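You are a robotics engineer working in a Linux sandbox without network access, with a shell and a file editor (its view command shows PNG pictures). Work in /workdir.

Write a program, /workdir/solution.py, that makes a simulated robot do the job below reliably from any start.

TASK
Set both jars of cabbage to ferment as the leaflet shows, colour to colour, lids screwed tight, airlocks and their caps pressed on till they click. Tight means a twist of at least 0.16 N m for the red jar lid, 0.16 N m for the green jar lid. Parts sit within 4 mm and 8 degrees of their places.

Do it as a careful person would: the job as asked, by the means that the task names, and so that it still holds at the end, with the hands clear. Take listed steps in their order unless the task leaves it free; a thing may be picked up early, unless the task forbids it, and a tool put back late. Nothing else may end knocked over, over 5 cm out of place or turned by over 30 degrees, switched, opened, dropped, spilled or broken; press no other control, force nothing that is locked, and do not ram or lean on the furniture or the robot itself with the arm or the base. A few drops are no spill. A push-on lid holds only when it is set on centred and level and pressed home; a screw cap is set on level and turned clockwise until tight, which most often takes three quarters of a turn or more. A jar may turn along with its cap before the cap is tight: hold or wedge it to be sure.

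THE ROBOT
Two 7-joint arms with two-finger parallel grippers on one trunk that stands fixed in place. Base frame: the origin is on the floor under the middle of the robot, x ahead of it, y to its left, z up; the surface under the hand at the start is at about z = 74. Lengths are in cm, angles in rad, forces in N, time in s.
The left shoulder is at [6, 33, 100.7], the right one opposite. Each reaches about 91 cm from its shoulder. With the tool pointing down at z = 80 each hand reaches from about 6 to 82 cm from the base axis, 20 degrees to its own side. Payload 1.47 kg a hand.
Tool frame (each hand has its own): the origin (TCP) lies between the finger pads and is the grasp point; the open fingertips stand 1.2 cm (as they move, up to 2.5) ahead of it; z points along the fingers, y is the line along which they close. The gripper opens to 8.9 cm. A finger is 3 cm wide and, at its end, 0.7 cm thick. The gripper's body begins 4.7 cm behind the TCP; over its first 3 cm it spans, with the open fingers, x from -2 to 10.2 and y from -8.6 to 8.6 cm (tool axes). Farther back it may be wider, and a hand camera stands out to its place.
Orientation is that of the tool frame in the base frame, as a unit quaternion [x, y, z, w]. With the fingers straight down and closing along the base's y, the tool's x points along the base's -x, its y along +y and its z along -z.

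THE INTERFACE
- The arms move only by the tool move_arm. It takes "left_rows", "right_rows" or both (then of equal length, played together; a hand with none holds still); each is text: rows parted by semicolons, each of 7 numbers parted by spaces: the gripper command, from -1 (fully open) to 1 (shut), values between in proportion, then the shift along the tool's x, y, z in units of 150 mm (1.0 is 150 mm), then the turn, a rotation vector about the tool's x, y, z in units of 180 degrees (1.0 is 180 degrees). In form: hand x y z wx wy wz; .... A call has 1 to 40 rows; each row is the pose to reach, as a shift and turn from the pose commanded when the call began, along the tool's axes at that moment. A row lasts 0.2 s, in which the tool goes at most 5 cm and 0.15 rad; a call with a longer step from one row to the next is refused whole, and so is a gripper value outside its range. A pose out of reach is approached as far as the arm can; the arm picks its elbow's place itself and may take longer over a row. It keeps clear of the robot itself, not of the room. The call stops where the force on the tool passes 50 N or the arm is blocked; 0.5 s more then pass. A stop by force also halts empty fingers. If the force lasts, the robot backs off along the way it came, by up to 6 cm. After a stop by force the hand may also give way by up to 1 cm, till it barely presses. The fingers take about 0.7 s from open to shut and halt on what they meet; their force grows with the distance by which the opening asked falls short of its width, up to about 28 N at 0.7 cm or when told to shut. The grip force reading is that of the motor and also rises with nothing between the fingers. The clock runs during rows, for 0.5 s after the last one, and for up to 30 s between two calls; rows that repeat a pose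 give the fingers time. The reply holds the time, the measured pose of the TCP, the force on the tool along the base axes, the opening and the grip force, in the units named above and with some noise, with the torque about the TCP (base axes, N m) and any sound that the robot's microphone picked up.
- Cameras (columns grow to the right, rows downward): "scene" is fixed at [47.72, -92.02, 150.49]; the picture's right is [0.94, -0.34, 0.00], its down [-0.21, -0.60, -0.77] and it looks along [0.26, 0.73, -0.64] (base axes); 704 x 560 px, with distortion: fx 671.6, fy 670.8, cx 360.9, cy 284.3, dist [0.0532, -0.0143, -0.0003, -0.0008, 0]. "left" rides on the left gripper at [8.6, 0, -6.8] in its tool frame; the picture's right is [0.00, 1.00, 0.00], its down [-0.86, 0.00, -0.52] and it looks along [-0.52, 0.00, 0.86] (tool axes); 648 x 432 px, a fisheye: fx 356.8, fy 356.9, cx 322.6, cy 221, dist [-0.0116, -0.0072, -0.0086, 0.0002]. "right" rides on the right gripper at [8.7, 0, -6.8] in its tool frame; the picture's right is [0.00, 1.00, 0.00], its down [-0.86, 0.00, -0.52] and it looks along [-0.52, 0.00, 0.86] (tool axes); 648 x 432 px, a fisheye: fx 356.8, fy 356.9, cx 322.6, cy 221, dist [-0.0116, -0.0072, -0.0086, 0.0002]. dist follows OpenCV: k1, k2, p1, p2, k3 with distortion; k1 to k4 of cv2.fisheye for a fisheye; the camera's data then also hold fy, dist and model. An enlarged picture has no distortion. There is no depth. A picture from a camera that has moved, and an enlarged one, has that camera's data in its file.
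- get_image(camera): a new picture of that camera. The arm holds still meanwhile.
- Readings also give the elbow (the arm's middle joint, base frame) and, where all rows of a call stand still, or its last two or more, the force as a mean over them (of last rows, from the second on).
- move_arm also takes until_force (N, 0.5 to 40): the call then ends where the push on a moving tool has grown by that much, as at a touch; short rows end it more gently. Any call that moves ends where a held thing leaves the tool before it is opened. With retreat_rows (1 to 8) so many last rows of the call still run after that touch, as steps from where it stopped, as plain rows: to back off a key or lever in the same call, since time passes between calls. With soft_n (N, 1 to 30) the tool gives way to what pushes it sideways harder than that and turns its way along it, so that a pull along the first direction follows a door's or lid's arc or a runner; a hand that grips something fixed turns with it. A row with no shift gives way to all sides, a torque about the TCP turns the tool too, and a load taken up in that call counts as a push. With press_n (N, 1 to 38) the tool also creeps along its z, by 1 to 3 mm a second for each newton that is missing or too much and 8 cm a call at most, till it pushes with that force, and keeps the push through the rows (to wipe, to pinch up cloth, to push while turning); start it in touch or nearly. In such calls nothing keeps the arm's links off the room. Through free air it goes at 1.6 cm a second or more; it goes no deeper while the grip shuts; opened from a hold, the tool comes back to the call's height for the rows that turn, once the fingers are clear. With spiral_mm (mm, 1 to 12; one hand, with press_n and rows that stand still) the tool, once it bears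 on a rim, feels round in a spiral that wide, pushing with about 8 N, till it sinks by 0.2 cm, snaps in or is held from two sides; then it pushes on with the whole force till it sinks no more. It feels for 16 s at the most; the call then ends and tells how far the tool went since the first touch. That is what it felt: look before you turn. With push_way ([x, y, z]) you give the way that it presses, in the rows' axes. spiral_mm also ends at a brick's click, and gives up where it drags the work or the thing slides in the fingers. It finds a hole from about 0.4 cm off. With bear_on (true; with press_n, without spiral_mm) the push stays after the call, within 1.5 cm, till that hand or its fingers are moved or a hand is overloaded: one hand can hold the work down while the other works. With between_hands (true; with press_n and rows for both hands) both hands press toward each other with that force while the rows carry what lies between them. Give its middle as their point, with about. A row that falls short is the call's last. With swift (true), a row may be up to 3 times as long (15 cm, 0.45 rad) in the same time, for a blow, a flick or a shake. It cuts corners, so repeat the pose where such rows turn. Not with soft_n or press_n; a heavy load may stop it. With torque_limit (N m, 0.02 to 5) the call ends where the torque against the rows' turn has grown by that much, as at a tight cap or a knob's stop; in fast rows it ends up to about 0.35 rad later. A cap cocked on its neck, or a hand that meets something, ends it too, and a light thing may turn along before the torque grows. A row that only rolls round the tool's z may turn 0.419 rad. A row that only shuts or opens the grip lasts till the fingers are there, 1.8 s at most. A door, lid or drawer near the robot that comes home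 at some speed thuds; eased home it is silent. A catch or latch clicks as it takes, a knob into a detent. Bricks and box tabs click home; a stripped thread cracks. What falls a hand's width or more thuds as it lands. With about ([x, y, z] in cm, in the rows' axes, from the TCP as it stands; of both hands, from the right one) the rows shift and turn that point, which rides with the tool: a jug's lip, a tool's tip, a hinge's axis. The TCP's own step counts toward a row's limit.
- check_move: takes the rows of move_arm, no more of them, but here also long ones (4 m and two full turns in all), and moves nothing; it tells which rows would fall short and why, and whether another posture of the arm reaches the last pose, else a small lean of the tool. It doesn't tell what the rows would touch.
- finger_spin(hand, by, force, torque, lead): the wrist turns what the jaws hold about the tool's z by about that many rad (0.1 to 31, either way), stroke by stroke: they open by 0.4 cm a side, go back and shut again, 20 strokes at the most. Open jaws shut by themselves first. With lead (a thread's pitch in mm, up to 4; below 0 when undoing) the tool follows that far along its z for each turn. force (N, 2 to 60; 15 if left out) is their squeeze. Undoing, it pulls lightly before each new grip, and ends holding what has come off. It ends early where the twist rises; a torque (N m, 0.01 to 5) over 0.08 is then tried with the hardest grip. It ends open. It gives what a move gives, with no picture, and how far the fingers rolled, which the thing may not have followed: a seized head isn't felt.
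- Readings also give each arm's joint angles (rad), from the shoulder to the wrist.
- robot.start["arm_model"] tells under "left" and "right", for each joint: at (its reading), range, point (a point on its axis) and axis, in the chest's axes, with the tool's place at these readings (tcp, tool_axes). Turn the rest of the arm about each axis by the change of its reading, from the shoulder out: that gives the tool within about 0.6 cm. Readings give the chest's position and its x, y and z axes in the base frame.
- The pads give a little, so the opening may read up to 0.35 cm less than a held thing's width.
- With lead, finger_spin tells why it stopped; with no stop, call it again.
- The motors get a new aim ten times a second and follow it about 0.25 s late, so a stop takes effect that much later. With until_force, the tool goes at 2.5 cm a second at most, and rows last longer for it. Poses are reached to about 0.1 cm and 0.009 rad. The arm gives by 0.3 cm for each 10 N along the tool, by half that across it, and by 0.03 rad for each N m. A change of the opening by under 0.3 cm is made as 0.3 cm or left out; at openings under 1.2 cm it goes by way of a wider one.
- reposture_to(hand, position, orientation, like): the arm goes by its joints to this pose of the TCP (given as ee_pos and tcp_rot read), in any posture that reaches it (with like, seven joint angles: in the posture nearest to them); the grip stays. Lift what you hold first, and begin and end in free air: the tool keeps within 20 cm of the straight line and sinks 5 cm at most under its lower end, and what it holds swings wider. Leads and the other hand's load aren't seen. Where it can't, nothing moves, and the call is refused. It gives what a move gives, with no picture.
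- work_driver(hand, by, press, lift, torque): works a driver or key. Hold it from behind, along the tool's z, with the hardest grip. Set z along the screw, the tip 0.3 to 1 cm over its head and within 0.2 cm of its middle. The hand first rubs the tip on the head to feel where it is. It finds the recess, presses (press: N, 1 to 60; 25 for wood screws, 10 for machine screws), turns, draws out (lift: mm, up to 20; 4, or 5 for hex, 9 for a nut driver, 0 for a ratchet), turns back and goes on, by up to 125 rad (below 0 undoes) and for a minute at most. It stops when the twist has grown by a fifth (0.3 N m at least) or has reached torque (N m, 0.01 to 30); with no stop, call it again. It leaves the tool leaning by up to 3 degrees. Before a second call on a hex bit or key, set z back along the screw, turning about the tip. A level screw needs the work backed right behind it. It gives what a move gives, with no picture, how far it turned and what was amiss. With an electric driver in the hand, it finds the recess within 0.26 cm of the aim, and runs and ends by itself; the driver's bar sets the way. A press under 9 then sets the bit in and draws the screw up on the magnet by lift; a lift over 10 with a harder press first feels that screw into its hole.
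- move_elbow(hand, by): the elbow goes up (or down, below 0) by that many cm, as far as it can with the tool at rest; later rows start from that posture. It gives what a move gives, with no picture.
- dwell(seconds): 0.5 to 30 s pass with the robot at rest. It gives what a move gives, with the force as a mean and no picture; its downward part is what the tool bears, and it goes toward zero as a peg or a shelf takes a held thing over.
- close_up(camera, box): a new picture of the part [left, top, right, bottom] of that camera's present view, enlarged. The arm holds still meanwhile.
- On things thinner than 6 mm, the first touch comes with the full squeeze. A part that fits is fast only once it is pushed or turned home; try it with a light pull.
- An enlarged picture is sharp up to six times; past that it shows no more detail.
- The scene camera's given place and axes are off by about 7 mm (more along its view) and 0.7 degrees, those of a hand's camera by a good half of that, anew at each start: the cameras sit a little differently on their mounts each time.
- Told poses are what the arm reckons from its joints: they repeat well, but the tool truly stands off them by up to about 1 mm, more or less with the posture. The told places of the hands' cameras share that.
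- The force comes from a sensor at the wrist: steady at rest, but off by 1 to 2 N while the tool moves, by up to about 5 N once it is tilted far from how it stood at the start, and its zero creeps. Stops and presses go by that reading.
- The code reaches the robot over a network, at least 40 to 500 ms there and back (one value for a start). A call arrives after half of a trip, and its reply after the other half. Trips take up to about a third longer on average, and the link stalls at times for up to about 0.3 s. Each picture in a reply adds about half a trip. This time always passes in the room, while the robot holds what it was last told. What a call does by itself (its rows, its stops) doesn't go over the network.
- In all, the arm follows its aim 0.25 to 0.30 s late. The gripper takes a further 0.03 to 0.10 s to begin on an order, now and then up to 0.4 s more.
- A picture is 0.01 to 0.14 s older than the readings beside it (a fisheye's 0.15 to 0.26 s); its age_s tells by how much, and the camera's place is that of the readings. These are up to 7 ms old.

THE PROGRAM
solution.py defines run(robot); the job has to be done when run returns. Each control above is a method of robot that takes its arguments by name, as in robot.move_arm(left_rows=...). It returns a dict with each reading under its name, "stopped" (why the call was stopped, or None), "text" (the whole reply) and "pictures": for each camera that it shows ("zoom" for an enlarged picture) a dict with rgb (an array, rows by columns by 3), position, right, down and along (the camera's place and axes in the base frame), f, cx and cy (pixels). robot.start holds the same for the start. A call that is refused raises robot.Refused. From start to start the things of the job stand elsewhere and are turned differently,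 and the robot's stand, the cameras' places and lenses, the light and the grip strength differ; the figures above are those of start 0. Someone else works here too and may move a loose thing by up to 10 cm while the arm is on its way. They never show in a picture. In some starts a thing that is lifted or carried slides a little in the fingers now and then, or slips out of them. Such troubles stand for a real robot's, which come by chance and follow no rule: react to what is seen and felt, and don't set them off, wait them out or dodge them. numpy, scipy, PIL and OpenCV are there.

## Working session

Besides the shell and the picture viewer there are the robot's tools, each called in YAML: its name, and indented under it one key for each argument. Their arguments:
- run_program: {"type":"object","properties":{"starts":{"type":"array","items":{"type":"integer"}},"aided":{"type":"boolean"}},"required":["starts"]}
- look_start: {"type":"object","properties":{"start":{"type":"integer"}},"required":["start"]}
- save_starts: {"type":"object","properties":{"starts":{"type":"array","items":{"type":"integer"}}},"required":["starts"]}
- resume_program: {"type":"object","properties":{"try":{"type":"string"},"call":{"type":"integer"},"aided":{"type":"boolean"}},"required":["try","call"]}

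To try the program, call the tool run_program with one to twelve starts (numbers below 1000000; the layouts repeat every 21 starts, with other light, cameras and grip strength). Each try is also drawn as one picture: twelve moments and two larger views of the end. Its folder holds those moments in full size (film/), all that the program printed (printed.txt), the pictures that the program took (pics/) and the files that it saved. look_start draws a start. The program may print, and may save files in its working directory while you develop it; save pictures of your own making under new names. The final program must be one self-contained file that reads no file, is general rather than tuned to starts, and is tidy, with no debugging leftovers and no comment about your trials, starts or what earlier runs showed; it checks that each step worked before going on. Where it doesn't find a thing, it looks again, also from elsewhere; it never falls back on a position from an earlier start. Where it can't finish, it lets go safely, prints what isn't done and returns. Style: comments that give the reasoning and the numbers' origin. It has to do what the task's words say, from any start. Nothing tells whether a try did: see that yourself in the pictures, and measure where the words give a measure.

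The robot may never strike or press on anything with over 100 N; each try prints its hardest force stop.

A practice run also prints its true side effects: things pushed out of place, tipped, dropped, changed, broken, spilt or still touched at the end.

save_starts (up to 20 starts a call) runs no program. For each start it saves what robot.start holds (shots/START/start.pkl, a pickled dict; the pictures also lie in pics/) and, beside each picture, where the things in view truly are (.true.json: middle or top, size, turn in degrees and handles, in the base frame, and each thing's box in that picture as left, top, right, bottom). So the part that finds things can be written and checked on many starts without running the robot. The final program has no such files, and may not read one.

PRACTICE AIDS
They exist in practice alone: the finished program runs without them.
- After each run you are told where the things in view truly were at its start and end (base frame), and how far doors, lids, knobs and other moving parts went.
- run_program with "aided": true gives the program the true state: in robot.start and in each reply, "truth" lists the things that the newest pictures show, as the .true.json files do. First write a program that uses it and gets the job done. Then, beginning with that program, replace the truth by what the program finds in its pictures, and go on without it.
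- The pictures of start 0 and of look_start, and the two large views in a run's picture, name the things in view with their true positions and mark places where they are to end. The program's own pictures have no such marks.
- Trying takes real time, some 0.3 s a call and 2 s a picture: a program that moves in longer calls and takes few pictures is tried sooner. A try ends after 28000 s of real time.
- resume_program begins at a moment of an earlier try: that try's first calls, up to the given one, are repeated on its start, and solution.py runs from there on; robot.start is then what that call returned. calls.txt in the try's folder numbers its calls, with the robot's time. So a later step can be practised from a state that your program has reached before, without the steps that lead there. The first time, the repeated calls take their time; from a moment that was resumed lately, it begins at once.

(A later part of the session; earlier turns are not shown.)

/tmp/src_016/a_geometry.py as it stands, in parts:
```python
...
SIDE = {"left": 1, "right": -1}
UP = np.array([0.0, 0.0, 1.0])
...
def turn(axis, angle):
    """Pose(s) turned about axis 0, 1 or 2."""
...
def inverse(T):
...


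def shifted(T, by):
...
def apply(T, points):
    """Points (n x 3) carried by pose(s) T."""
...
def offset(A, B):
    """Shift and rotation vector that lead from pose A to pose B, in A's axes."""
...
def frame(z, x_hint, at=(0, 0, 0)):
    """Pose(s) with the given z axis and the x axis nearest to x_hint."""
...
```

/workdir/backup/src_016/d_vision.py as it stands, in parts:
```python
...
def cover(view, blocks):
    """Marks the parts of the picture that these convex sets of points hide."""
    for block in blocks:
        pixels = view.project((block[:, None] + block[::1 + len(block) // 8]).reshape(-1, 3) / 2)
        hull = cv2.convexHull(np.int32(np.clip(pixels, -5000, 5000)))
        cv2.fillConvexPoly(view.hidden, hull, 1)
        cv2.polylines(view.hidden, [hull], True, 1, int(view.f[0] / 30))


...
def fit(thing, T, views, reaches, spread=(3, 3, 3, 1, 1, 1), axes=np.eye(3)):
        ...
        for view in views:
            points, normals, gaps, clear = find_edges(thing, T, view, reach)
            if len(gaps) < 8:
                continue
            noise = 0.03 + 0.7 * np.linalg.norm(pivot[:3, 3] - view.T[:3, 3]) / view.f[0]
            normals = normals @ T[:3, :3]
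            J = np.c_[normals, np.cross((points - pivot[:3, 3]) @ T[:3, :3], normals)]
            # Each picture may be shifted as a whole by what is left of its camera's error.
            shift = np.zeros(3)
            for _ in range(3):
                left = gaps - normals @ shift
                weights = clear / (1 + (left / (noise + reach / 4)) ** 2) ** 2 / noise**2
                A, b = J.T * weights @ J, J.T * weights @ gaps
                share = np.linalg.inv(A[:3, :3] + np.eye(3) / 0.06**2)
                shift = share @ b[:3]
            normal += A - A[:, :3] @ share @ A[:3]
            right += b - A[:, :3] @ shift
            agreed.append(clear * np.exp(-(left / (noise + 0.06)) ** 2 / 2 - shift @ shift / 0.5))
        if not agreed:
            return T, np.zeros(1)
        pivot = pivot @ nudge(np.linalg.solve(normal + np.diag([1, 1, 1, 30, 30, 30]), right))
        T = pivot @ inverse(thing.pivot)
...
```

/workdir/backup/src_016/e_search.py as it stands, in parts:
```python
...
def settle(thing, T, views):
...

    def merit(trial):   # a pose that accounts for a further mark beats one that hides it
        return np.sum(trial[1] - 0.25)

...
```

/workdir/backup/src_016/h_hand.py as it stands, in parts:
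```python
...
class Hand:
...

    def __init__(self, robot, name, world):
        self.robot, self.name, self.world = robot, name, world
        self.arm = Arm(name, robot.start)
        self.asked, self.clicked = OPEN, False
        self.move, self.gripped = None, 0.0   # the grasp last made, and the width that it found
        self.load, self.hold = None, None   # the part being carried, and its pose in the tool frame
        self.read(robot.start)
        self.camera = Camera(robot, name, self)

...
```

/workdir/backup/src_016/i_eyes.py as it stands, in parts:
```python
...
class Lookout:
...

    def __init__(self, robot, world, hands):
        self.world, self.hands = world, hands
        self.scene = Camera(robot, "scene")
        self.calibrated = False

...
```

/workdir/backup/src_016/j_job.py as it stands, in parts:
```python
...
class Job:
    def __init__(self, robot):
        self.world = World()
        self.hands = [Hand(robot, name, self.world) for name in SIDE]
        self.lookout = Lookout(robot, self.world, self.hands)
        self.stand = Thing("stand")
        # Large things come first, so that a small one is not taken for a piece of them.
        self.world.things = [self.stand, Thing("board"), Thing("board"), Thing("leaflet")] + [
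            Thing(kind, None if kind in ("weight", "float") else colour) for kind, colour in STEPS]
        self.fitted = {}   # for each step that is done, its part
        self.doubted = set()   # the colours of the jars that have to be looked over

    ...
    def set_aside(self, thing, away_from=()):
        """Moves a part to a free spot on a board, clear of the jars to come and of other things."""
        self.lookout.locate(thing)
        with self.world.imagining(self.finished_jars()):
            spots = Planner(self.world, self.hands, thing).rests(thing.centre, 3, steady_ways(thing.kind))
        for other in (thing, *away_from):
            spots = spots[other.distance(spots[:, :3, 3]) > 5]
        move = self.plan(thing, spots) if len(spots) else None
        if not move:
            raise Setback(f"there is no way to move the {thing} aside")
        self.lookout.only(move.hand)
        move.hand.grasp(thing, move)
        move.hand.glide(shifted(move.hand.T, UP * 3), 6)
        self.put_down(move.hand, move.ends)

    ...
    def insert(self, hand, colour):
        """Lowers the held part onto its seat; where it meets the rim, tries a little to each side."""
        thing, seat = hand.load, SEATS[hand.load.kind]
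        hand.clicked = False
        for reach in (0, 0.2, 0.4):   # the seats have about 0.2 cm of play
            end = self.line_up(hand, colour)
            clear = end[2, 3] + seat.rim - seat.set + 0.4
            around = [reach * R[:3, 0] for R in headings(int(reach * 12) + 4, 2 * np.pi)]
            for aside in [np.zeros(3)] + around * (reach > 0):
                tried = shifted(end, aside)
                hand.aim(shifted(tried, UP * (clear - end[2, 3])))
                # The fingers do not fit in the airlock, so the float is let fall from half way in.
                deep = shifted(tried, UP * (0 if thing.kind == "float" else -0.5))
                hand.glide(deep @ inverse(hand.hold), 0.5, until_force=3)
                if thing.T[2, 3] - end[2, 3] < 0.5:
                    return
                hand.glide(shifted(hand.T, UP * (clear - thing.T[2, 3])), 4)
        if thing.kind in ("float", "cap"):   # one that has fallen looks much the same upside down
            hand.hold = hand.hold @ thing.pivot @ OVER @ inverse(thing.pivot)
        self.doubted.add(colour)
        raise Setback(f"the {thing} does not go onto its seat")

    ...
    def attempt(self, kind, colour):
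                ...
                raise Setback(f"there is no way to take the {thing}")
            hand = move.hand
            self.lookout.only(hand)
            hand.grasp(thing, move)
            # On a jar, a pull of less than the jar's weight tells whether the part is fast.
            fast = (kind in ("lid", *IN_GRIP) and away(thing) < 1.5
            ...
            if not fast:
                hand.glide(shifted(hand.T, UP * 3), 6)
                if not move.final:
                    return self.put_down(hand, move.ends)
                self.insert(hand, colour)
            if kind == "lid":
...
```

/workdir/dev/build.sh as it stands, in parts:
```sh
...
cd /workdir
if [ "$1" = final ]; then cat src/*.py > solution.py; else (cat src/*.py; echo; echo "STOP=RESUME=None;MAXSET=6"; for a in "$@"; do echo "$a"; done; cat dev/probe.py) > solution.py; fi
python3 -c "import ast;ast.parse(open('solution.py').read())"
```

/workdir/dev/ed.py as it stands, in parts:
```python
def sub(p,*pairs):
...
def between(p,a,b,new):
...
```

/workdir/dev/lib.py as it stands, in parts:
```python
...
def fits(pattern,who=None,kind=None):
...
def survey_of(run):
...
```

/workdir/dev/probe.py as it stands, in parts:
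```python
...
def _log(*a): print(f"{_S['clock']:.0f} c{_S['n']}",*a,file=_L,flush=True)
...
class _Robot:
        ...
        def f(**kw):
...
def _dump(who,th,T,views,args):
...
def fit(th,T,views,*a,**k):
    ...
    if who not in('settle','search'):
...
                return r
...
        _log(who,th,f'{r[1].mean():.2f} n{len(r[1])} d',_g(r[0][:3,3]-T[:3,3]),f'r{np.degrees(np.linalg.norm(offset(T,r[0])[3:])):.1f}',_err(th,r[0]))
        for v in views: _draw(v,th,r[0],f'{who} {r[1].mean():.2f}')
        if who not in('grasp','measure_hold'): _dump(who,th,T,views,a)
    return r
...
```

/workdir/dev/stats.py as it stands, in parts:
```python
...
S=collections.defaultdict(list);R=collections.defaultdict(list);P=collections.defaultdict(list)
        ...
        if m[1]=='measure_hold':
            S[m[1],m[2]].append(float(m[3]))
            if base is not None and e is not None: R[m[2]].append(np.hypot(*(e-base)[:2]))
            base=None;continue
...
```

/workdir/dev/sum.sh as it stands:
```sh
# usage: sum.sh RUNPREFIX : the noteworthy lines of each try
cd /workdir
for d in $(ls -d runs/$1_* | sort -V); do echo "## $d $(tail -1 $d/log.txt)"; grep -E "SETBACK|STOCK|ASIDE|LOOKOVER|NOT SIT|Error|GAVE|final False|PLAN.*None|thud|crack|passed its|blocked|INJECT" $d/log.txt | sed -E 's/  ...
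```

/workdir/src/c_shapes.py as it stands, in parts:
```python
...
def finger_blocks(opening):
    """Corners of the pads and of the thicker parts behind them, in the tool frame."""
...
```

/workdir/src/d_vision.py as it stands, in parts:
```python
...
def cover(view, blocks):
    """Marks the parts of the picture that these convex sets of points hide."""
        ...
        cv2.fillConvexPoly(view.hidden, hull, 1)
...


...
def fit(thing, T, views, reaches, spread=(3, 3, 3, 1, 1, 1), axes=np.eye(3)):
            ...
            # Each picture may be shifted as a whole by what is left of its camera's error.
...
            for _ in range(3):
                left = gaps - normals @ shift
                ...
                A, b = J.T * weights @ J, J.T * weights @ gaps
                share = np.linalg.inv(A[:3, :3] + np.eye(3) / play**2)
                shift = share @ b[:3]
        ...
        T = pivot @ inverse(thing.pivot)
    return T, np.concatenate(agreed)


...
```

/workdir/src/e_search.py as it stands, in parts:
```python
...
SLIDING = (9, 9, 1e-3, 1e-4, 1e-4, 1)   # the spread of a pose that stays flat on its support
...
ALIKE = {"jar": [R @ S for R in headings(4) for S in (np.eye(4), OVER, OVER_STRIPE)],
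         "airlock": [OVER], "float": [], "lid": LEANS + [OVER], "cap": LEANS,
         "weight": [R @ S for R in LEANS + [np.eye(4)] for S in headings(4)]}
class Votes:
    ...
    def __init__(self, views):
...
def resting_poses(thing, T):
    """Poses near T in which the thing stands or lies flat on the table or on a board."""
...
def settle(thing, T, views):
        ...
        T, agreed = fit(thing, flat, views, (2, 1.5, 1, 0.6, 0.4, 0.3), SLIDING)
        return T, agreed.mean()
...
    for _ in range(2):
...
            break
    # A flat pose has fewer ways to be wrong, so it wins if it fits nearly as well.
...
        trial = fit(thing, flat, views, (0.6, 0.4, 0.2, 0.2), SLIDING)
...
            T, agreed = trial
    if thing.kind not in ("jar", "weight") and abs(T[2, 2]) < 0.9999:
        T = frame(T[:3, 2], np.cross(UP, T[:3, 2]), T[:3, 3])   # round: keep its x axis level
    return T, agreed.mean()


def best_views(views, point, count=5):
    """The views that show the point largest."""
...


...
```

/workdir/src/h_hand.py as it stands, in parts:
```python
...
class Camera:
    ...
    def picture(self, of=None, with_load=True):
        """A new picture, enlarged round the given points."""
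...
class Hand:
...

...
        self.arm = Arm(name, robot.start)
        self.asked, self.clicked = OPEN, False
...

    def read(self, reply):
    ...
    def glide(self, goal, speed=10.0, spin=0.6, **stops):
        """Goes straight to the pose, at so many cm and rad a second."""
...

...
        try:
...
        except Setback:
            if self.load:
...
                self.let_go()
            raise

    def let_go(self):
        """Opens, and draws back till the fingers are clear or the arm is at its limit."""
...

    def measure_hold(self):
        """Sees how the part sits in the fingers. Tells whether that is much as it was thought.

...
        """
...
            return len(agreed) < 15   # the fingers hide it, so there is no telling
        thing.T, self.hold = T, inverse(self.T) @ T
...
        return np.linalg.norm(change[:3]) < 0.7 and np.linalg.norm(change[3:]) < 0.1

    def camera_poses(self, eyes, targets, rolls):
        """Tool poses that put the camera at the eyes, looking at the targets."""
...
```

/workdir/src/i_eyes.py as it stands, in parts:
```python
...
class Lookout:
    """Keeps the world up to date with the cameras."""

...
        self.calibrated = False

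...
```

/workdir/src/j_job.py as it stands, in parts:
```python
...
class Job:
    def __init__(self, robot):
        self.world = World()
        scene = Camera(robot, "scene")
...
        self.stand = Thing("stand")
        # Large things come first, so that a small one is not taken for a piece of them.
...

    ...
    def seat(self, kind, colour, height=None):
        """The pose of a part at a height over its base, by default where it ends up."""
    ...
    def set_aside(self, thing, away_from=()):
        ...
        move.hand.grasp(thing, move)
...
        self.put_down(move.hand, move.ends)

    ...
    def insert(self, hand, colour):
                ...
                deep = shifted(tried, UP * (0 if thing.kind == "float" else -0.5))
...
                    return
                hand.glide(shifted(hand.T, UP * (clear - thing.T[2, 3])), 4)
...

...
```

```bash
cd /workdir && grep -c "rough" src/e_search.py && grep -c "scene" src/h_hand.py; python3 - <<'E'
exec(open('dev/ed.py').read())
sub('d','''        cv2.polylines(view.hidden, [hull], True, 1, int(view.f[0] / 30))
''','''        per_cm = view.f[0] / max(np.linalg.norm(block[0] - view.T[:3, 3]), 12)
        cv2.polylines(view.hidden, [hull], True, 1, 1 + int(0.4 * per_cm))
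''','''            shift = np.zeros(3)
''','''            shift, play = np.zeros(3), 0.2 if view.camera == "scene" else 0.06
''','np.eye(3) / 0.06**2','np.eye(3) / play**2')
sub('h','''    def __init__(self, robot, name, world):
        self.robot, self.name, self.world = robot, name, world
''','''    def __init__(self, robot, name, world, scene):
        self.robot, self.name, self.world, self.scene = robot, name, world, scene
''','''    def let_go(self):''','''    def lift(self):
        """Raises the part by 3 cm. If it shifts in the fingers at once, it is left where it was."""
        start = self.T
        try:
            self.glide(shifted(start, UP * 3), 6)
        except Setback:
            if self.load:
                self.glide(start, 1.0, until_force=3)
                self.let_go()
            raise

    def let_go(self):''')
between('h','''    def measure_hold(self):''','''    def camera_poses''','''    def measure_hold(self):
        """Sees how the part sits in the fingers. Tells whether that is much as it was thought.

        The scene camera adds what the hand's own cannot tell along its line of sight.
        """
        thing, before, axes = self.load, self.hold, self.T[:3, :3]
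        points = apply(self.T @ before, thing.points)
        views = [camera.picture(points, with_load=False) for camera in (self.camera, self.scene)]
        cover(views[1], [apply(self.T, block) for block in finger_blocks(self.width)])
        T, agreed = fit(thing, self.T @ before, views, (0.3, 0.2, 0.12), [0.2] * 3 + [0.02] * 3, axes)
        # It may also have slid down between the pads, or swung about the line along which they
        # close. With that freedom a wrong edge is more easily taken, so it has to fit much better.
        to_beat = max(1.2 * merit(agreed), 0)
        for drop, swing in product(np.arange(0, 0.6 * thing.radius, 1.5), (0, -0.45, 0.45)):
            other, agreed = fit(thing, shifted(self.T @ turn(1, swing) @ before, -UP * drop), views,
                                (0.9, 0.6, 0.4, 0.2, 0.12), (0.8, 0.2, 0.8, 0.02, 0.4, 0.02), axes)
            if merit(agreed) > to_beat:
                T, to_beat = other, merit(agreed)
        agreed = fit(thing, T, views[:1], (0.12,))[1]
        if agreed.mean() < 0.28:
            return len(agreed) < 15   # the fingers hide it, so there is no telling
        thing.T, self.hold = T, inverse(self.T) @ T
        change = offset(before @ thing.pivot, self.hold @ thing.pivot)
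        return np.linalg.norm(change[:3]) < 0.7 and np.linalg.norm(change[3:]) < 0.1

''')
sub('d','''    return T, np.concatenate(agreed)
''','''    return T, np.concatenate(agreed)


def merit(agreed):
    """A sum, not a mean: a pose that accounts for a further mark beats one that hides it."""
    return np.sum(agreed - 0.25)
''')
between('e','''    def merit(trial):''','''def best_views''','''    T, agreed = fit(thing, T, views, (1.5, 1.0, 0.7, 0.4, 0.2))
    for _ in range(2):
        trials = [(T, agreed)] + [fit(thing, T @ thing.pivot @ R @ inverse(thing.pivot), views,
                                      (0.9, 0.6, 0.3, 0.2)) for R in ALIKE[thing.kind]]
        T, agreed = fit(thing, max(trials, key=lambda trial: merit(trial[1]))[0], views, (0.3, 0.2))
        if merit(agreed) < max(merit(trials[0][1]) + 2, 0):
            break
    # A flat pose has fewer ways to be wrong, so it wins if it fits nearly as well.
    for flat in resting_poses(thing, T):
        trial = fit(thing, flat, views, (0.6, 0.4, 0.2, 0.2), SLIDING)
        if merit(trial[1]) > (0.7 if thing.kind == "jar" and flat[2, 2] > 0.9 else 0.88) * merit(agreed):
            T, agreed = trial
    if thing.kind not in ("jar", "weight") and abs(T[2, 2]) < 0.9999:
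        T = frame(T[:3, 2], np.cross(UP, T[:3, 2]), T[:3, 3])   # round: keep its x axis level
    return T, agreed.mean()


''')
sub('e','''        return T, agreed.mean()

    T, agreed = fit(thing, T, views, (1.5''','''        return T, agreed.mean()
    T, agreed = fit(thing, T, views, (1.5''')
sub('i','''    def __init__(self, robot, world, hands):
        self.world, self.hands = world, hands
        self.scene = Camera(robot, "scene")
''','''    def __init__(self, world, hands, scene):
        self.world, self.hands, self.scene = world, hands, scene
''')
sub('j','''        self.hands = [Hand(robot, name, self.world) for name in SIDE]
        self.lookout = Lookout(robot, self.world, self.hands)
''','''        scene = Camera(robot, "scene")
        self.hands = [Hand(robot, name, self.world, scene) for name in SIDE]
        self.lookout = Lookout(self.world, self.hands, scene)
''','''        move.hand.glide(shifted(move.hand.T, UP * 3), 6)
''','''        move.hand.lift()
''','''                hand.glide(shifted(hand.T, UP * 3), 6)
''','''                hand.lift()
''','''                hand.glide(deep @ inverse(hand.hold), 0.5, until_force=3)
                if thing.T[2, 3] - end[2, 3] < 0.5:
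''','''                hand.glide(deep @ inverse(hand.hold), 0.5, until_force=7 if thing.kind == "jar" else 3)
                if thing.T[2, 3] - end[2, 3] < (seat.rim - seat.set) / 2:
''')
sub('dev/probe.py','''        _log(who,th,f'{r[1].mean():.2f} n''','''        if who=='measure_hold':
            if len(views)==2:
                if a[0][0]==.3: _S['mh']=(T,views);_dump(who,th,T,views,a)
                return r
            r=(T,r[1]);T,views=_S['mh']
        _log(who,th,f'{r[1].mean():.2f} n''','''        if who=='measure_hold' and a[1][4]>.01: return r
''','',"if who!='grasp': _dump","if who not in('grasp','measure_hold'): _dump")
sub('dev/stats.py','''            mh.append((float(m[3]),e))
            if len(mh)<2: continue
            sc,e=mh[int(mh[1][0]>1.1*mh[0][0])];mh=[];S[m[1],m[2]].append(sc)
''','''            S[m[1],m[2]].append(float(m[3]))
''')
sub('dev/sum.sh','/un=3( |$)/','/un=[37]( |$)/')
E
bash dev/build.sh && echo built
```

```text
3
0
built
```

run_program:
  starts: [27,29,30,31,34,35,36,37,38,39,40,25]
  aided: true

```text
start 27: the program ran to its end; ended at 876 s after 363 calls; force stops 0; side effects: none; picture: runs/017_start27/film.png
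truly, at the start (base frame, cm): jar stand middle [63.5, 1.0, 75.6], turned -90.0 degrees; red cabbage jar middle [51.4, 35.0, 82.4], turned -173.0 degrees; glass weight middle [53.2, -6.5, 75.5], turned 30.0 degrees; airlock float middle [63.2, 30.5, 77.5], turned -83.0 degrees; white cabbage jar middle [75.1, 2.4, 80.8], turned -121.0 degrees; glass weight middle [57.2, -39.2, 77.1], turned 6.0 degrees; airlock float middle [62.8, -27.8, 77.5], turned -90.0 degrees; red jar lid middle [50.1, -39.1, 76.9], turned 88.0 degrees; red airlock middle [79.6, 42.8, 75.6], turned 74.0 degrees; red airlock cap middle [49.5, -26.6, 76.3], turned 61.0 degrees; green jar lid middle [51.2, 4.2, 75.3], turned -53.0 degrees; green airlock middle [76.9, -49.3, 75.6], turned -39.0 degrees; green airlock cap middle [61.5, 44.1, 75.7], turned -161.0 degrees; fermenting set right board middle [61.8, -27.8, 74.8], turned -90.0 degrees; fermenting set left board middle [62.2, 30.4, 74.8], turned -83.0 degrees
truly, at the end (base frame, cm): jar stand middle [62.3, 1.4, 75.6], turned -103.0 degrees; red cabbage jar middle [63.6, 7.6, 82.0], turned -102.0 degrees; glass weight middle [63.6, 7.7, 87.0], turned 48.0 degrees; airlock float middle [63.2, 30.5, 77.5], turned -83.0 degrees; white cabbage jar middle [61.0, -4.6, 82.0], turned -102.0 degrees; glass weight middle [61.1, -4.5, 87.0], turned 19.0 degrees; airlock float middle [62.8, -27.8, 77.5], turned -90.0 degrees; red jar lid middle [63.6, 7.6, 88.8], turned 65.0 degrees; red airlock middle [79.6, 42.8, 75.6], turned 74.0 degrees; red airlock cap middle [49.5, -26.6, 76.3], turned 61.0 degrees; green jar lid middle [51.2, 4.2, 75.3], turned -53.0 degrees; green airlock middle [76.9, -49.3, 75.6], turned -39.0 degrees; green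 airlock cap middle [61.5, 44.1, 75.7], turned -161.0 degrees; fermenting set left board middle [62.2, 30.4, 74.8], turned -83.0 degrees; fermenting set leaflet middle [93.6, 0.7, 87.3], turned -86.0 degrees
Setback: the red jar has slid too far in the fingers.
Setback: the red lid does not sit right.
Setback: the red lid does not sit right.
Setback: the red lid does not sit right.
Setback: the red lid does not sit right.
Setback: the red lid does not sit right.

start 29: the program ran to its end; ended at 544 s after 267 calls; force stops 0; side effects: none; picture: runs/017_start29/film.png
truly, at the start (base frame, cm): jar stand middle [65.6, -2.1, 75.6], turned -95.0 degrees; red cabbage jar middle [68.4, 41.7, 82.4], turned 15.0 degrees; glass weight middle [48.5, 16.2, 76.5], turned -51.0 degrees; airlock float middle [64.1, 29.4, 77.5], turned -94.0 degrees; white cabbage jar middle [74.8, -25.3, 82.4], turned -171.0 degrees; glass weight middle [52.4, -16.9, 75.5], turned -98.0 degrees; airlock float middle [62.9, -36.2, 77.5], turned -92.0 degrees; red jar lid middle [48.3, -39.4, 76.9], turned -19.0 degrees; red airlock middle [46.2, 34.2, 75.6], turned -173.0 degrees; red airlock cap middle [45.0, -18.5, 74.7], turned 1.0 degrees; green jar lid middle [51.1, 3.4, 75.3], turned 102.0 degrees; green airlock middle [61.1, -55.3, 75.6], turned 175.0 degrees; green airlock cap middle [59.4, 37.9, 76.3], turned 70.0 degrees; fermenting set left board middle [63.1, 29.5, 74.8], turned -94.0 degrees; fermenting set right board middle [61.9, -36.2, 74.8], turned -92.0 degrees
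truly, at the end (base frame, cm): jar stand middle [65.6, -2.1, 75.6], turned -95.0 degrees; red cabbage jar middle [66.0, 4.0, 82.0], turned -94.0 degrees; glass weight middle [48.5, 16.2, 76.5], turned -51.0 degrees; airlock float middle [64.1, 29.4, 77.5], turned -94.0 degrees; white cabbage jar middle [74.8, -25.3, 82.4], turned -171.0 degrees; glass weight middle [52.4, -16.9, 75.5], turned -98.0 degrees; airlock float middle [62.9, -36.2, 77.5], turned -92.0 degrees; red jar lid middle [48.3, -39.4, 76.9], turned -19.0 degrees; red airlock middle [46.2, 34.2, 75.6], turned -173.0 degrees; red airlock cap middle [45.0, -18.5, 74.7], turned 1.0 degrees; green jar lid middle [51.1, 3.4, 75.3], turned 102.0 degrees; green airlock middle [61.1, -55.3, 75.6], turned 175.0 degrees; green airlock cap middle [59.4, 37.9, 76.3], turned 70.0 degrees
Setback: the red jar does not sit right.
Setback: the red jar is nowhere to be seen.

start 30: the program ran to its end; ended at 842 s after 431 calls; force stops 0; side effects: none; picture: runs/017_start30/film.png
truly, at the start (base frame, cm): jar stand middle [64.2, -7.6, 75.6], turned -90.0 degrees; red cabbage jar middle [52.4, -1.2, 80.8], turned 116.0 degrees; glass weight middle [76.9, 34.7, 76.4], turned -171.0 degrees; airlock float middle [64.5, 20.5, 77.5], turned -90.0 degrees; white cabbage jar middle [76.1, 0.9, 80.8], turned -95.0 degrees; glass weight middle [76.1, -35.2, 76.4], turned -15.0 degrees; airlock float middle [60.5, -36.2, 77.5], turned -91.0 degrees; red jar lid middle [48.4, -33.7, 76.9], turned -70.0 degrees; red airlock middle [46.2, 28.1, 75.6], turned 83.0 degrees; red airlock cap middle [58.1, -28.8, 76.3], turned 132.0 degrees; green jar lid middle [53.6, -14.2, 75.3], turned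 2.0 degrees; green airlock middle [60.6, -56.9, 75.6], turned -150.0 degrees; green airlock cap middle [60.3, 35.9, 74.7], turned -15.0 degrees; fermenting set left board middle [63.5, 20.5, 74.8], turned -90.0 degrees; fermenting set right board middle [59.5, -36.2, 74.8], turned -91.0 degrees
truly, at the end (base frame, cm): jar stand middle [64.2, -7.6, 75.6], turned -90.0 degrees; red cabbage jar middle [64.3, -1.4, 82.0], turned 91.0 degrees; glass weight middle [64.3, -13.9, 87.0], turned -167.0 degrees; white cabbage jar middle [64.2, -13.9, 82.0], turned -92.0 degrees; glass weight middle [64.3, -1.4, 87.0], turned -27.0 degrees; red jar lid middle [64.3, -1.4, 88.8], turned 25.0 degrees; red airlock middle [64.3, -1.4, 92.6], turned 63.0 degrees; red airlock cap middle [64.3, -1.4, 95.8], turned -101.0 degrees; green jar lid middle [64.2, -13.9, 88.8], turned -29.0 degrees; green airlock middle [64.2, -13.9, 92.6], turned -68.0 degrees; green airlock cap middle [64.2, -13.9, 95.8], turned -83.0 degrees
Both jars are set up.

start 31: the program ran to its end; ended at 814 s after 413 calls; force stops 0; side effects: none; picture: runs/017_start31/film.png
truly, at the start (base frame, cm): jar stand middle [63.7, 6.6, 75.6], turned -81.0 degrees; red cabbage jar middle [71.0, 59.1, 77.0], turned -176.0 degrees; glass weight middle [73.4, 31.6, 77.1], turned 125.0 degrees; airlock float middle [61.9, 35.9, 77.5], turned -88.0 degrees; white cabbage jar middle [70.0, -12.7, 82.4], turned -15.0 degrees; glass weight middle [45.6, 0.3, 75.5], turned -134.0 degrees; airlock float middle [64.5, -23.5, 77.5], turned -90.0 degrees; red jar lid middle [50.8, -14.0, 76.9], turned 61.0 degrees; red airlock middle [81.0, 39.2, 75.6], turned -108.0 degrees; red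 airlock cap middle [76.9, -39.5, 74.7], turned 47.0 degrees; green jar lid middle [46.8, 33.6, 76.9], turned 66.0 degrees; green airlock middle [45.9, -30.8, 75.8], turned -149.0 degrees; green airlock cap middle [44.9, 17.5, 74.7], turned -126.0 degrees; fermenting set left board middle [60.9, 35.9, 74.8], turned -88.0 degrees
truly, at the end (base frame, cm): jar stand middle [63.7, 6.6, 75.6], turned -82.0 degrees; red cabbage jar middle [62.8, 12.7, 82.0], turned -81.0 degrees; glass weight middle [64.8, 0.5, 87.0], turned 127.0 degrees; white cabbage jar middle [64.6, 0.5, 82.0], turned -83.0 degrees; glass weight middle [62.9, 12.8, 87.0], turned -141.0 degrees; red jar lid middle [62.8, 12.7, 88.8], turned 110.0 degrees; red airlock middle [62.8, 12.7, 92.6], turned -125.0 degrees; red airlock cap middle [62.8, 12.7, 95.8], turned 137.0 degrees; green jar lid middle [64.6, 0.5, 88.8], turned 84.0 degrees; green airlock middle [64.6, 0.5, 92.6], turned -72.0 degrees; green airlock cap middle [64.6, 0.5, 95.8], turned -167.0 degrees
Both jars are set up.

start 34: the program ran to its end; ended at 147 s after 52 calls; force stops 0; side effects: none; picture: runs/017_start34/film.png
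truly, at the start (base frame, cm): jar stand middle [67.5, -16.0, 75.6], turned -86.0 degrees; red cabbage jar middle [60.7, 38.0, 77.0], turned 101.0 degrees; glass weight middle [56.5, 16.6, 77.1], turned 87.0 degrees; airlock float middle [64.5, 15.5, 77.5], turned -90.0 degrees; white cabbage jar middle [60.0, -52.1, 82.4], turned -101.0 degrees; glass weight middle [51.6, -54.5, 77.1], turned 94.0 degrees; airlock float middle [64.5, -43.5, 77.5], turned -90.0 degrees; red jar lid middle [49.1, -35.0, 76.9], turned -7.0 degrees; red airlock middle [73.0, 35.5, 75.6], turned 101.0 degrees; red airlock cap middle [72.6, -54.0, 76.3], turned 29.0 degrees; green jar lid middle [80.0, 19.4, 76.3], turned 144.0 degrees; green airlock middle [45.1, -44.8, 75.6], turned 126.0 degrees; green airlock cap middle [49.7, -10.4, 74.7], turned -169.0 degrees; fermenting set right board middle [63.5, -43.5, 74.8], turned -90.0 degrees; fermenting set left board middle [63.5, 15.5, 74.8], turned -90.0 degrees; folded green t-shirt middle [59.1, -81.9, 79.2], turned -90.0 degrees
truly, at the end (base frame, cm): jar stand middle [67.5, -16.0, 75.6], turned -86.0 degrees; red cabbage jar middle [60.5, 37.9, 77.0], turned -78.0 degrees; glass weight middle [56.5, 16.6, 77.1], turned 87.0 degrees; airlock float middle [64.5, 15.5, 77.5], turned -90.0 degrees; white cabbage jar middle [60.0, -52.1, 82.4], turned -101.0 degrees; glass weight middle [51.6, -54.5, 77.1], turned 94.0 degrees; airlock float middle [64.5, -43.5, 77.5], turned -90.0 degrees; red jar lid middle [49.1, -35.0, 76.9], turned -7.0 degrees; red airlock middle [73.0, 35.5, 75.6], turned 101.0 degrees; red airlock cap middle [72.6, -54.0, 76.3], turned 29.0 degrees; green jar lid middle [80.0, 19.4, 76.3], turned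 144.0 degrees; green airlock middle [45.1, -44.8, 75.6], turned 126.0 degrees; green airlock cap middle [49.7, -10.4, 74.7], turned -169.0 degrees; fermenting set left board middle [63.5, 15.5, 74.8], turned -90.0 degrees; roof panel middle [76.4, 33.6, 54.3], turned -90.0 degrees; front gable middle [91.5, 36.7, 58.3], turned 0.0 degrees
Setback: stopped (left hand): the arm was blocked (forearm on something outside); the commanded pose is now the measured one.
Setback: stopped (left hand): the arm was blocked (forearm on something outside); the commanded pose is now the measured one.
Setback: stopped (left hand): the arm was blocked (forearm on something outside); the commanded pose is now the measured one.
Setback: stopped (left hand): the arm was blocked (forearm on something outside); the commanded pose is now the measured one.
Setback: stopped in row 13 (left hand): the arm was blocked (forearm on something outside); the commanded pose is now the measured one.
Setback: stopped in row 21 (left hand): the arm was blocked (forearm on something outside); the commanded pose is now the measured one.

start 35: the program ran to its end; ended at 987 s after 448 calls; force stops 0; side effects: none; picture: runs/017_start35/film.png
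truly, at the start (base frame, cm): jar stand middle [64.6, 6.6, 75.6], turned -83.0 degrees; red cabbage jar middle [72.7, 28.6, 82.4], turned 7.0 degrees; glass weight middle [53.6, 9.2, 75.5], turned 95.0 degrees; airlock float middle [64.3, 39.3, 77.5], turned -91.0 degrees; white cabbage jar middle [86.2, -23.5, 77.0], turned 3.0 degrees; glass weight middle [59.5, -30.2, 77.1], turned -106.0 degrees; airlock float middle [62.3, -22.4, 77.5], turned -90.0 degrees; red jar lid middle [48.6, -17.7, 76.9], turned -167.0 degrees; red airlock middle [75.1, 19.7, 75.6], turned 88.0 degrees; red airlock cap middle [61.4, -37.2, 74.7], turned 27.0 degrees; green jar lid middle [64.7, 27.2, 76.9], turned -3.0 degrees; green airlock middle [77.3, -40.4, 75.6], turned 89.0 degrees; green airlock cap middle [49.0, 18.1, 74.7], turned 16.0 degrees; fermenting set right board middle [61.3, -22.4, 74.8], turned -90.0 degrees; fermenting set left board middle [63.3, 39.3, 74.8], turned -91.0 degrees
truly, at the end (base frame, cm): jar stand middle [64.3, 6.5, 75.6], turned -88.0 degrees; red cabbage jar middle [64.1, 12.7, 82.0], turned -89.0 degrees; glass weight middle [64.0, 12.8, 87.0], turned 121.0 degrees; white cabbage jar middle [64.6, 0.4, 82.0], turned 92.0 degrees; glass weight middle [64.6, 0.3, 87.0], turned -117.0 degrees; red jar lid middle [64.1, 12.7, 88.8], turned -126.0 degrees; red airlock middle [64.1, 12.7, 92.6], turned 70.0 degrees; red airlock cap middle [64.1, 12.7, 95.8], turned 157.0 degrees; green jar lid middle [64.6, 0.4, 88.8], turned -27.0 degrees; green airlock middle [64.6, 0.4, 92.6], turned -54.0 degrees; green airlock cap middle [64.6, 0.4, 95.8], turned -18.0 degrees
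Setback: the weight has moved.
Setback: out of reach.
Both jars are set up.

start 36: the program ran to its end; ended at 1007 s after 480 calls; force stops 0; side effects: none; picture: runs/017_start36/film.png
truly, at the start (base frame, cm): jar stand middle [62.5, -12.3, 75.6], turned -103.0 degrees; red cabbage jar middle [50.1, 11.8, 82.4], turned 55.0 degrees; glass weight middle [44.8, 1.6, 75.5], turned 140.0 degrees; airlock float middle [63.3, 19.9, 77.5], turned -92.0 degrees; white cabbage jar middle [85.1, -38.9, 77.0], turned -95.0 degrees; glass weight middle [74.7, -27.3, 76.3], turned -175.0 degrees; airlock float middle [62.1, -41.3, 77.5], turned -94.0 degrees; red jar lid middle [61.5, -55.4, 76.4], turned 51.0 degrees; red airlock middle [86.0, 25.9, 75.6], turned 166.0 degrees; red airlock cap middle [54.7, -31.6, 76.3], turned -64.0 degrees; green jar lid middle [62.1, 30.2, 76.9], turned -71.0 degrees; green airlock middle [87.4, -55.5, 75.6], turned -4.0 degrees; green airlock cap middle [44.4, -6.8, 74.7], turned -54.0 degrees; fermenting set right board middle [61.1, -41.2, 74.8], turned -94.0 degrees; fermenting set left board middle [62.3, 19.9, 74.8], turned -92.0 degrees
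truly, at the end (base frame, cm): jar stand middle [62.3, -12.3, 75.6], turned -106.0 degrees; red cabbage jar middle [64.1, -6.3, 82.0], turned 73.0 degrees; glass weight middle [64.2, -6.3, 87.0], turned 163.0 degrees; airlock float middle [64.0, -6.2, 93.1], turned -133.0 degrees; white cabbage jar middle [60.7, -18.2, 82.0], turned -107.0 degrees; glass weight middle [60.8, -18.1, 87.0], turned -167.0 degrees; red jar lid middle [64.1, -6.3, 88.8], turned 63.0 degrees; red airlock middle [64.1, -6.3, 92.6], turned 58.0 degrees; red airlock cap middle [64.1, -6.3, 95.8], turned -115.0 degrees; green jar lid middle [60.7, -18.2, 88.8], turned -113.0 degrees; green airlock middle [60.7, -18.2, 92.6], turned -30.0 degrees; green airlock cap middle [60.7, -18.2, 95.8], turned -74.0 degrees
Setback: the red airlock did not click.
Both jars are set up.

start 37: the program ran to its end; ended at 527 s after 265 calls; force stops 0; side effects: none; picture: runs/017_start37/film.png
truly, at the start (base frame, cm): jar stand middle [65.5, -0.5, 75.6], turned -92.0 degrees; red cabbage jar middle [50.1, 42.7, 82.4], turned 91.0 degrees; glass weight middle [73.1, 30.0, 77.1], turned 80.0 degrees; airlock float middle [62.0, 30.2, 77.5], turned -92.0 degrees; white cabbage jar middle [62.8, -52.3, 78.1], turned 7.0 degrees; glass weight middle [69.0, -18.6, 77.1], turned -6.0 degrees; airlock float middle [64.8, -29.4, 77.5], turned -87.0 degrees; red jar lid middle [49.6, 2.0, 75.3], turned 107.0 degrees; red airlock middle [80.3, 42.1, 75.6], turned -97.0 degrees; red airlock cap middle [49.5, -42.4, 75.7], turned -9.0 degrees; green jar lid middle [54.8, 24.2, 76.9], turned -21.0 degrees; green airlock middle [85.2, -25.0, 75.6], turned 95.0 degrees; green airlock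 cap middle [65.3, 44.4, 75.5], turned 74.0 degrees; fermenting set right board middle [63.8, -29.5, 74.8], turned -87.0 degrees; fermenting set left board middle [61.0, 30.2, 74.8], turned -92.0 degrees
truly, at the end (base frame, cm): jar stand middle [65.5, -0.5, 75.6], turned -92.0 degrees; red cabbage jar middle [65.7, 5.7, 82.0], turned 89.0 degrees; glass weight middle [73.1, 30.0, 77.1], turned 80.0 degrees; airlock float middle [62.0, 30.2, 77.5], turned -92.0 degrees; white cabbage jar middle [62.8, -52.3, 78.1], turned 7.0 degrees; glass weight middle [69.0, -18.6, 77.1], turned -6.0 degrees; airlock float middle [64.8, -29.4, 77.5], turned -87.0 degrees; red jar lid middle [49.6, 2.0, 75.3], turned 107.0 degrees; red airlock middle [80.3, 42.1, 75.6], turned -97.0 degrees; red airlock cap middle [49.5, -42.4, 75.7], turned -9.0 degrees; green jar lid middle [54.8, 24.2, 76.9], turned -21.0 degrees; green airlock middle [85.2, -25.0, 75.6], turned 95.0 degrees; green airlock cap middle [65.3, 44.4, 75.5], turned 74.0 degrees
Setback: the red jar does not sit right.
Setback: the red jar is nowhere to be seen.

start 38: the program ran to its end; ended at 841 s after 441 calls; force stops 0; side effects: none; picture: runs/017_start38/film.png
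truly, at the start (base frame, cm): jar stand middle [64.8, -3.0, 75.6], turned -93.0 degrees; red cabbage jar middle [70.5, 41.9, 80.8], turned 129.0 degrees; glass weight middle [76.6, 11.1, 76.4], turned -97.0 degrees; airlock float middle [65.1, 25.6, 77.5], turned -91.0 degrees; white cabbage jar middle [64.4, -47.0, 82.4], turned -104.0 degrees; glass weight middle [67.4, -28.4, 77.1], turned 15.0 degrees; airlock float middle [63.7, -34.5, 77.5], turned -86.0 degrees; red jar lid middle [46.3, -35.1, 76.4], turned -109.0 degrees; red airlock middle [46.4, 29.4, 75.6], turned -79.0 degrees; red airlock cap middle [49.8, -12.4, 74.7], turned 42.0 degrees; green jar lid middle [52.5, -1.8, 75.3], turned 132.0 degrees; green airlock middle [76.6, -8.9, 75.6], turned -44.0 degrees; green airlock cap middle [50.1, 38.9, 75.7], turned 160.0 degrees; fermenting set right board middle [62.7, -34.6, 74.8], turned -86.0 degrees; fermenting set left board middle [64.1, 25.6, 74.8], turned -91.0 degrees
truly, at the end (base frame, cm): jar stand middle [64.8, -3.0, 75.6], turned -96.0 degrees; red cabbage jar middle [65.4, 3.2, 82.0], turned 83.0 degrees; glass weight middle [65.5, 3.2, 87.0], turned 144.0 degrees; white cabbage jar middle [64.2, -9.2, 82.0], turned -96.0 degrees; glass weight middle [64.3, -9.2, 87.0], turned 24.0 degrees; red jar lid middle [65.4, 3.2, 88.8], turned 26.0 degrees; red airlock middle [65.4, 3.2, 92.6], turned 111.0 degrees; red airlock cap middle [65.4, 3.2, 95.8], turned 69.0 degrees; green jar lid middle [64.2, -9.2, 88.8], turned 98.0 degrees; green airlock middle [64.2, -9.2, 92.6], turned -160.0 degrees; green airlock cap middle [64.2, -9.2, 95.8], turned -5.0 degrees
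Setback: the float has moved.
Both jars are set up.

start 39: the program ran to its end; ended at 906 s after 419 calls; force stops 0; side effects: none; picture: runs/017_start39/film.png
truly, at the start (base frame, cm): jar stand middle [65.8, -4.5, 75.6], turned -110.0 degrees; red cabbage jar middle [67.8, 45.9, 80.8], turned -31.0 degrees; glass weight middle [51.1, -4.7, 75.5], turned 109.0 degrees; airlock float middle [64.2, 28.9, 77.5], turned -91.0 degrees; white cabbage jar middle [90.3, -42.7, 77.5], turned -92.0 degrees; glass weight middle [45.1, -24.8, 75.5], turned -60.0 degrees; airlock float middle [64.7, -34.5, 77.5], turned -91.0 degrees; red jar lid middle [54.4, -30.5, 76.9], turned 100.0 degrees; red airlock middle [72.3, 35.8, 78.1], turned -91.0 degrees; red airlock cap middle [70.6, -31.8, 76.3], turned -162.0 degrees; green jar lid middle [48.5, 8.5, 75.3], turned 17.0 degrees; green airlock middle [65.9, -49.2, 75.6], turned -83.0 degrees; green airlock cap middle [69.7, 25.4, 76.3], turned 21.0 degrees; fermenting set left board middle [63.2, 28.9, 74.8], turned -91.0 degrees; fermenting set right board middle [63.7, -34.5, 74.8], turned -91.0 degrees
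truly, at the end (base frame, cm): jar stand middle [65.8, -4.5, 75.6], turned -111.0 degrees; red cabbage jar middle [67.9, 1.3, 82.0], turned -112.0 degrees; glass weight middle [67.8, 1.4, 87.0], turned 140.0 degrees; white cabbage jar middle [63.6, -10.3, 82.0], turned 69.0 degrees; glass weight middle [63.8, -10.3, 87.0], turned 24.0 degrees; red jar lid middle [67.9, 1.3, 88.8], turned 167.0 degrees; red airlock middle [67.9, 1.3, 92.6], turned -127.0 degrees; red airlock cap middle [67.9, 1.3, 95.8], turned -113.0 degrees; green jar lid middle [63.6, -10.3, 88.8], turned -13.0 degrees; green airlock middle [63.6, -10.3, 92.6], turned 146.0 degrees; green airlock cap middle [63.6, -10.3, 95.8], turned 19.0 degrees
Setback: the float has moved.
Both jars are set up.

start 40: the program ran to its end; ended at 1011 s after 452 calls; force stops 0; side effects: none; picture: runs/017_start40/film.png
truly, at the start (base frame, cm): jar stand middle [63.5, 4.9, 75.6], turned -87.0 degrees; red cabbage jar middle [60.1, 46.6, 82.4], turned -162.0 degrees; glass weight middle [52.5, 28.2, 77.1], turned -122.0 degrees; airlock float middle [62.2, 34.2, 77.5], turned -95.0 degrees; white cabbage jar middle [58.3, -27.5, 82.4], turned -180.0 degrees; glass weight middle [47.2, -22.0, 76.5], turned 109.0 degrees; airlock float middle [64.5, -23.5, 77.5], turned -90.0 degrees; red jar lid middle [60.6, -39.9, 75.3], turned -47.0 degrees; red airlock middle [83.8, 42.8, 75.6], turned 79.0 degrees; red airlock cap middle [45.1, -14.6, 74.7], turned -5.0 degrees; green jar lid middle [46.7, 46.6, 76.3], turned 112.0 degrees; green airlock middle [76.5, -1.4, 75.6], turned 17.0 degrees; green airlock cap middle [74.9, 32.9, 76.3], turned -97.0 degrees; fermenting set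 right board middle [63.5, -23.5, 74.8], turned -90.0 degrees; fermenting set left board middle [61.2, 34.3, 74.8], turned -95.0 degrees
truly, at the end (base frame, cm): jar stand middle [63.1, 4.8, 75.6], turned -91.0 degrees; red cabbage jar middle [63.1, 11.0, 82.0], turned 88.0 degrees; glass weight middle [63.1, 10.9, 87.0], turned 178.0 degrees; white cabbage jar middle [63.1, -1.4, 82.0], turned -93.0 degrees; glass weight middle [63.2, -1.5, 87.0], turned 133.0 degrees; red jar lid middle [63.1, 11.0, 88.8], turned 54.0 degrees; red airlock middle [63.1, 11.0, 92.6], turned -65.0 degrees; red airlock cap middle [63.1, 11.0, 95.8], turned 44.0 degrees; green jar lid middle [63.1, -1.4, 88.8], turned -72.0 degrees; green airlock middle [63.1, -1.4, 92.6], turned -133.0 degrees; green airlock cap middle [63.1, -1.4, 95.8], turned -155.0 degrees
Both jars are set up.

start 25: the program ran to its end; ended at 778 s after 409 calls; force stops 0; side effects: none; picture: runs/017_start25/film.png
truly, at the start (base frame, cm): jar stand middle [64.9, -14.1, 75.6], turned -90.0 degrees; red cabbage jar middle [47.3, -0.8, 80.8], turned -81.0 degrees; glass weight middle [52.7, -12.6, 75.5], turned -21.0 degrees; airlock float middle [64.5, 15.5, 77.5], turned -90.0 degrees; white cabbage jar middle [88.4, -53.9, 77.0], turned -96.0 degrees; glass weight middle [59.8, -52.6, 77.1], turned -65.0 degrees; airlock float middle [64.1, -42.9, 77.5], turned -89.0 degrees; red jar lid middle [46.6, -33.0, 76.4], turned 54.0 degrees; red airlock middle [76.9, 38.2, 75.6], turned 144.0 degrees; red airlock cap middle [69.8, -53.3, 76.3], turned 84.0 degrees; green jar lid middle [57.4, 3.9, 76.9], turned 159.0 degrees; green airlock middle [80.4, -62.3, 75.6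], turned -3.0 degrees; green airlock cap middle [70.4, 25.0, 76.3], turned 12.0 degrees; fermenting set right board middle [63.1, -42.9, 74.8], turned -89.0 degrees; fermenting set left board middle [63.5, 15.5, 74.8], turned -90.0 degrees
truly, at the end (base frame, cm): jar stand middle [64.8, -14.1, 75.6], turned -91.0 degrees; red cabbage jar middle [64.8, -7.9, 82.0], turned -91.0 degrees; glass weight middle [64.9, -7.9, 87.0], turned -31.0 degrees; white cabbage jar middle [64.7, -20.4, 82.0], turned -91.0 degrees; glass weight middle [64.8, -20.4, 87.0], turned -2.0 degrees; red jar lid middle [64.8, -7.9, 88.8], turned -23.0 degrees; red airlock middle [64.8, -7.9, 92.6], turned 69.0 degrees; red airlock cap middle [64.8, -7.9, 95.8], turned 93.0 degrees; green jar lid middle [64.7, -20.4, 88.8], turned 141.0 degrees; green airlock middle [64.7, -20.4, 92.6], turned -85.0 degrees; green airlock cap middle [64.7, -20.4, 95.8], turned -63.0 degrees
Both jars are set up.
```

```bash
cd /workdir; bash dev/sum.sh 017 | grep -v "final False cost [0-7]\.";python3 dev/stats.py 017
```

```text
## runs/017_start25 778 c407 END cpu 69
143 c60 PLAN green jar right tilt 30 hold 120 w6.0 open 7.6 final False cost 11.4
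## runs/017_start27 875 c363 END cpu 65
167 c55 SETBACK the red jar has slid too far in the fingers
622 c248 NOT SITTING red lid
622 c248 SETBACK the red lid does not sit right
628 c252 NOT SITTING red lid
674 c271 NOT SITTING red lid
674 c271 SETBACK the red lid does not sit right
679 c275 NOT SITTING red lid
724 c294 NOT SITTING red lid
724 c294 SETBACK the red lid does not sit right
730 c298 NOT SITTING red lid
774 c317 NOT SITTING red lid
774 c317 SETBACK the red lid does not sit right
780 c321 NOT SITTING red lid
825 c340 NOT SITTING red lid
825 c340 SETBACK the red lid does not sit right
830 c344 NOT SITTING red lid
875 c363 NOT SITTING red lid
875 c363 SETBACK the red lid does not sit right
875 c363 GAVE UP
lid red:7 probes; 
## runs/017_start29 544 c267 END cpu 93
150 c61 NOT SITTING red jar
150 c61 SETBACK the red jar does not sit right
155 c66 NOT SITTING red jar
325 c159 SETBACK the red jar is nowhere to be seen
544 c267 SETBACK the red jar is nowhere to be seen
544 c267 GAVE UP
## runs/017_start30 842 c431 END cpu 71
jar red:2 probes; cap red:2 probes; 
## runs/017_start31 814 c412 END cpu 68
lid green:2 probes; 
## runs/017_start34 147 c52 END cpu 50
110 c37   . l repo 60.08 43.78 86.99 w 7.6 stopped= the arm was blocked (forearm on something outsi the left forearm lea
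110 c37 SETBACK stopped (left hand): the arm was blocked (forearm on something outside); the commanded pose is now the m
112 c38   . l repo 59.96 43.16 86.89 w 7.6 stopped= the arm was blocked (forearm on something outsi the left forearm lea
112 c38 SETBACK stopped (left hand): the arm was blocked (forearm on something outside); the commanded pose is now the m
114 c39   . l repo 59.14 44.33 87.32 w 7.6 stopped= the arm was blocked (forearm on something outsi the left forearm lea
114 c39 SETBACK stopped (left hand): the arm was blocked (forearm on something outside); the commanded pose is now the m
116 c40   . l repo 58.56 45.08 87.47 w 7.6 stopped= the arm was blocked (forearm on something outsi the left forearm lea
116 c40 SETBACK stopped (left hand): the arm was blocked (forearm on something outside); the commanded pose is now the m
120 c41   . l move 57.35 45.99 87.59 w 7.6 stopped= the arm was blocked (forearm on something outsi the left forearm lea
120 c41 SETBACK stopped in row 13 (left hand): the arm was blocked (forearm on something outside); the commanded pose is
126 c42   . l move 56.37 47.03 87.98 w 7.6 stopped= the arm was blocked (forearm on something outsi the left forearm lea
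126 c42 SETBACK stopped in row 21 (left hand): the arm was blocked (forearm on something outside); the commanded pose is
147 c52 SETBACK the fingers did not get hold of the red jar
147 c52 GAVE UP
## runs/017_start35 987 c447 END cpu 69
208 c75 PLAN green jar right tilt 30 hold 120 w6.0 open 7.6 final False cost 11.0
358 c145 SETBACK the weight has moved
870 c387 SETBACK out of reach
jar red:2 probes; lid green:2 probes; cap red:2 probes; 
## runs/017_start36 1007 c480 END cpu 76
662 c287 SETBACK the red airlock did not click
airlock red:2 probes; 
## runs/017_start37 527 c265 END cpu 97
136 c60 NOT SITTING red jar
136 c60 SETBACK the red jar does not sit right
142 c65 NOT SITTING red jar
313 c158 SETBACK the red jar is nowhere to be seen
527 c265 SETBACK the red jar is nowhere to be seen
527 c265 GAVE UP
## runs/017_start38 841 c439 END cpu 69
71 c31 ==== ASIDE green airlock
712 c353 SETBACK the float has moved
## runs/017_start39 906 c419 END cpu 71
162 c60 PLAN green jar right tilt 30 hold 120 w7.0 open 8.6 final False cost 10.6
700 c303 SETBACK the float has moved
## runs/017_start40 1011 c452 END cpu 74
80 c31 ==== ASIDE green airlock
jar red:4 probes; 
grasp airlock 25 low 56 66 68 70 73 med 87
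grasp cap 17 low 79 81 84 86 88 med 92
grasp float 18 low 0 0 73 84 84 med 87
grasp jar 27 low 40 43 44 45 45 med 51
grasp lid 28 low 85 87 87 88 89 med 91
grasp weight 23 low 0 54 62 65 66 med 71
locate airlock 24 low 71 81 83 83 84 med 86
locate cap 16 low 85 88 88 88 89 med 90
locate float 20 low 0 0 76 81 84 med 89
locate jar 51 low 5 6 7 12 16 med 46
locate lid 28 low 81 83 83 84 85 med 91
locate weight 24 low 0 58 60 60 61 med 65
measure_hold airlock 26 low 56 60 61 61 64 med 77
measure_hold cap 18 low 70 79 82 84 86 med 88
measure_hold float 16 low 80 85 86 88 91 med 92
measure_hold jar 34 low 29 30 35 35 38 med 55
measure_hold lid 26 low 81 81 82 83 84 med 89
measure_hold weight 22 low 55 66 74 76 76 med 79
sight_base airlock 34 low 60 62 64 64 65 med 71
sight_base jar 38 low 17 17 17 24 26 med 40
sight_base lid 17 low 71 73 73 80 80 med 89
sight_base stand 27 low 59 60 61 63 63 med 95
sits airlock 18 low 34 45 48 50 54 med 59
sits cap 17 low 69 71 72 73 74 med 80
sits dome 27 low 44 45 46 49 50 med 67
sits jar 24 low 21 21 23 24 34 med 46
sits lid 33 low 81 81 82 82 82 med 89
sits weight 18 low 62 64 65 66 67 med 72
relative error jar med 0.11 worst [0.2  0.21 0.21 0.99 1.5 ]
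relative error weight med 0.09 worst [0.15 0.15 0.17 0.19 0.29]
relative error lid med 0.10 worst [0.14 0.16 0.16 0.18 0.18]
relative error airlock med 0.07 worst [0.09 0.09 0.11 0.11 0.16]
relative error float med 0.05 worst [0.09 0.09 0.1  0.1  0.1 ]
relative error cap med 0.06 worst [0.09 0.09 0.09 0.09 0.11]
spin 6.2 6.2 6.2 0.0 0.1 0.0 0.0 0.0 6.3 6.2 5.3 6.2 6.2 6.1 6.4 5.6 6.2 6.2 6.2 6.2 6.2 6.2
airlock 22 28 22 22 22 28 28 22 39 28 28 22 28 22 28 28
cap 28 28 28 28 28 14 28 14 14 28 14 14 28 28 28 28
```

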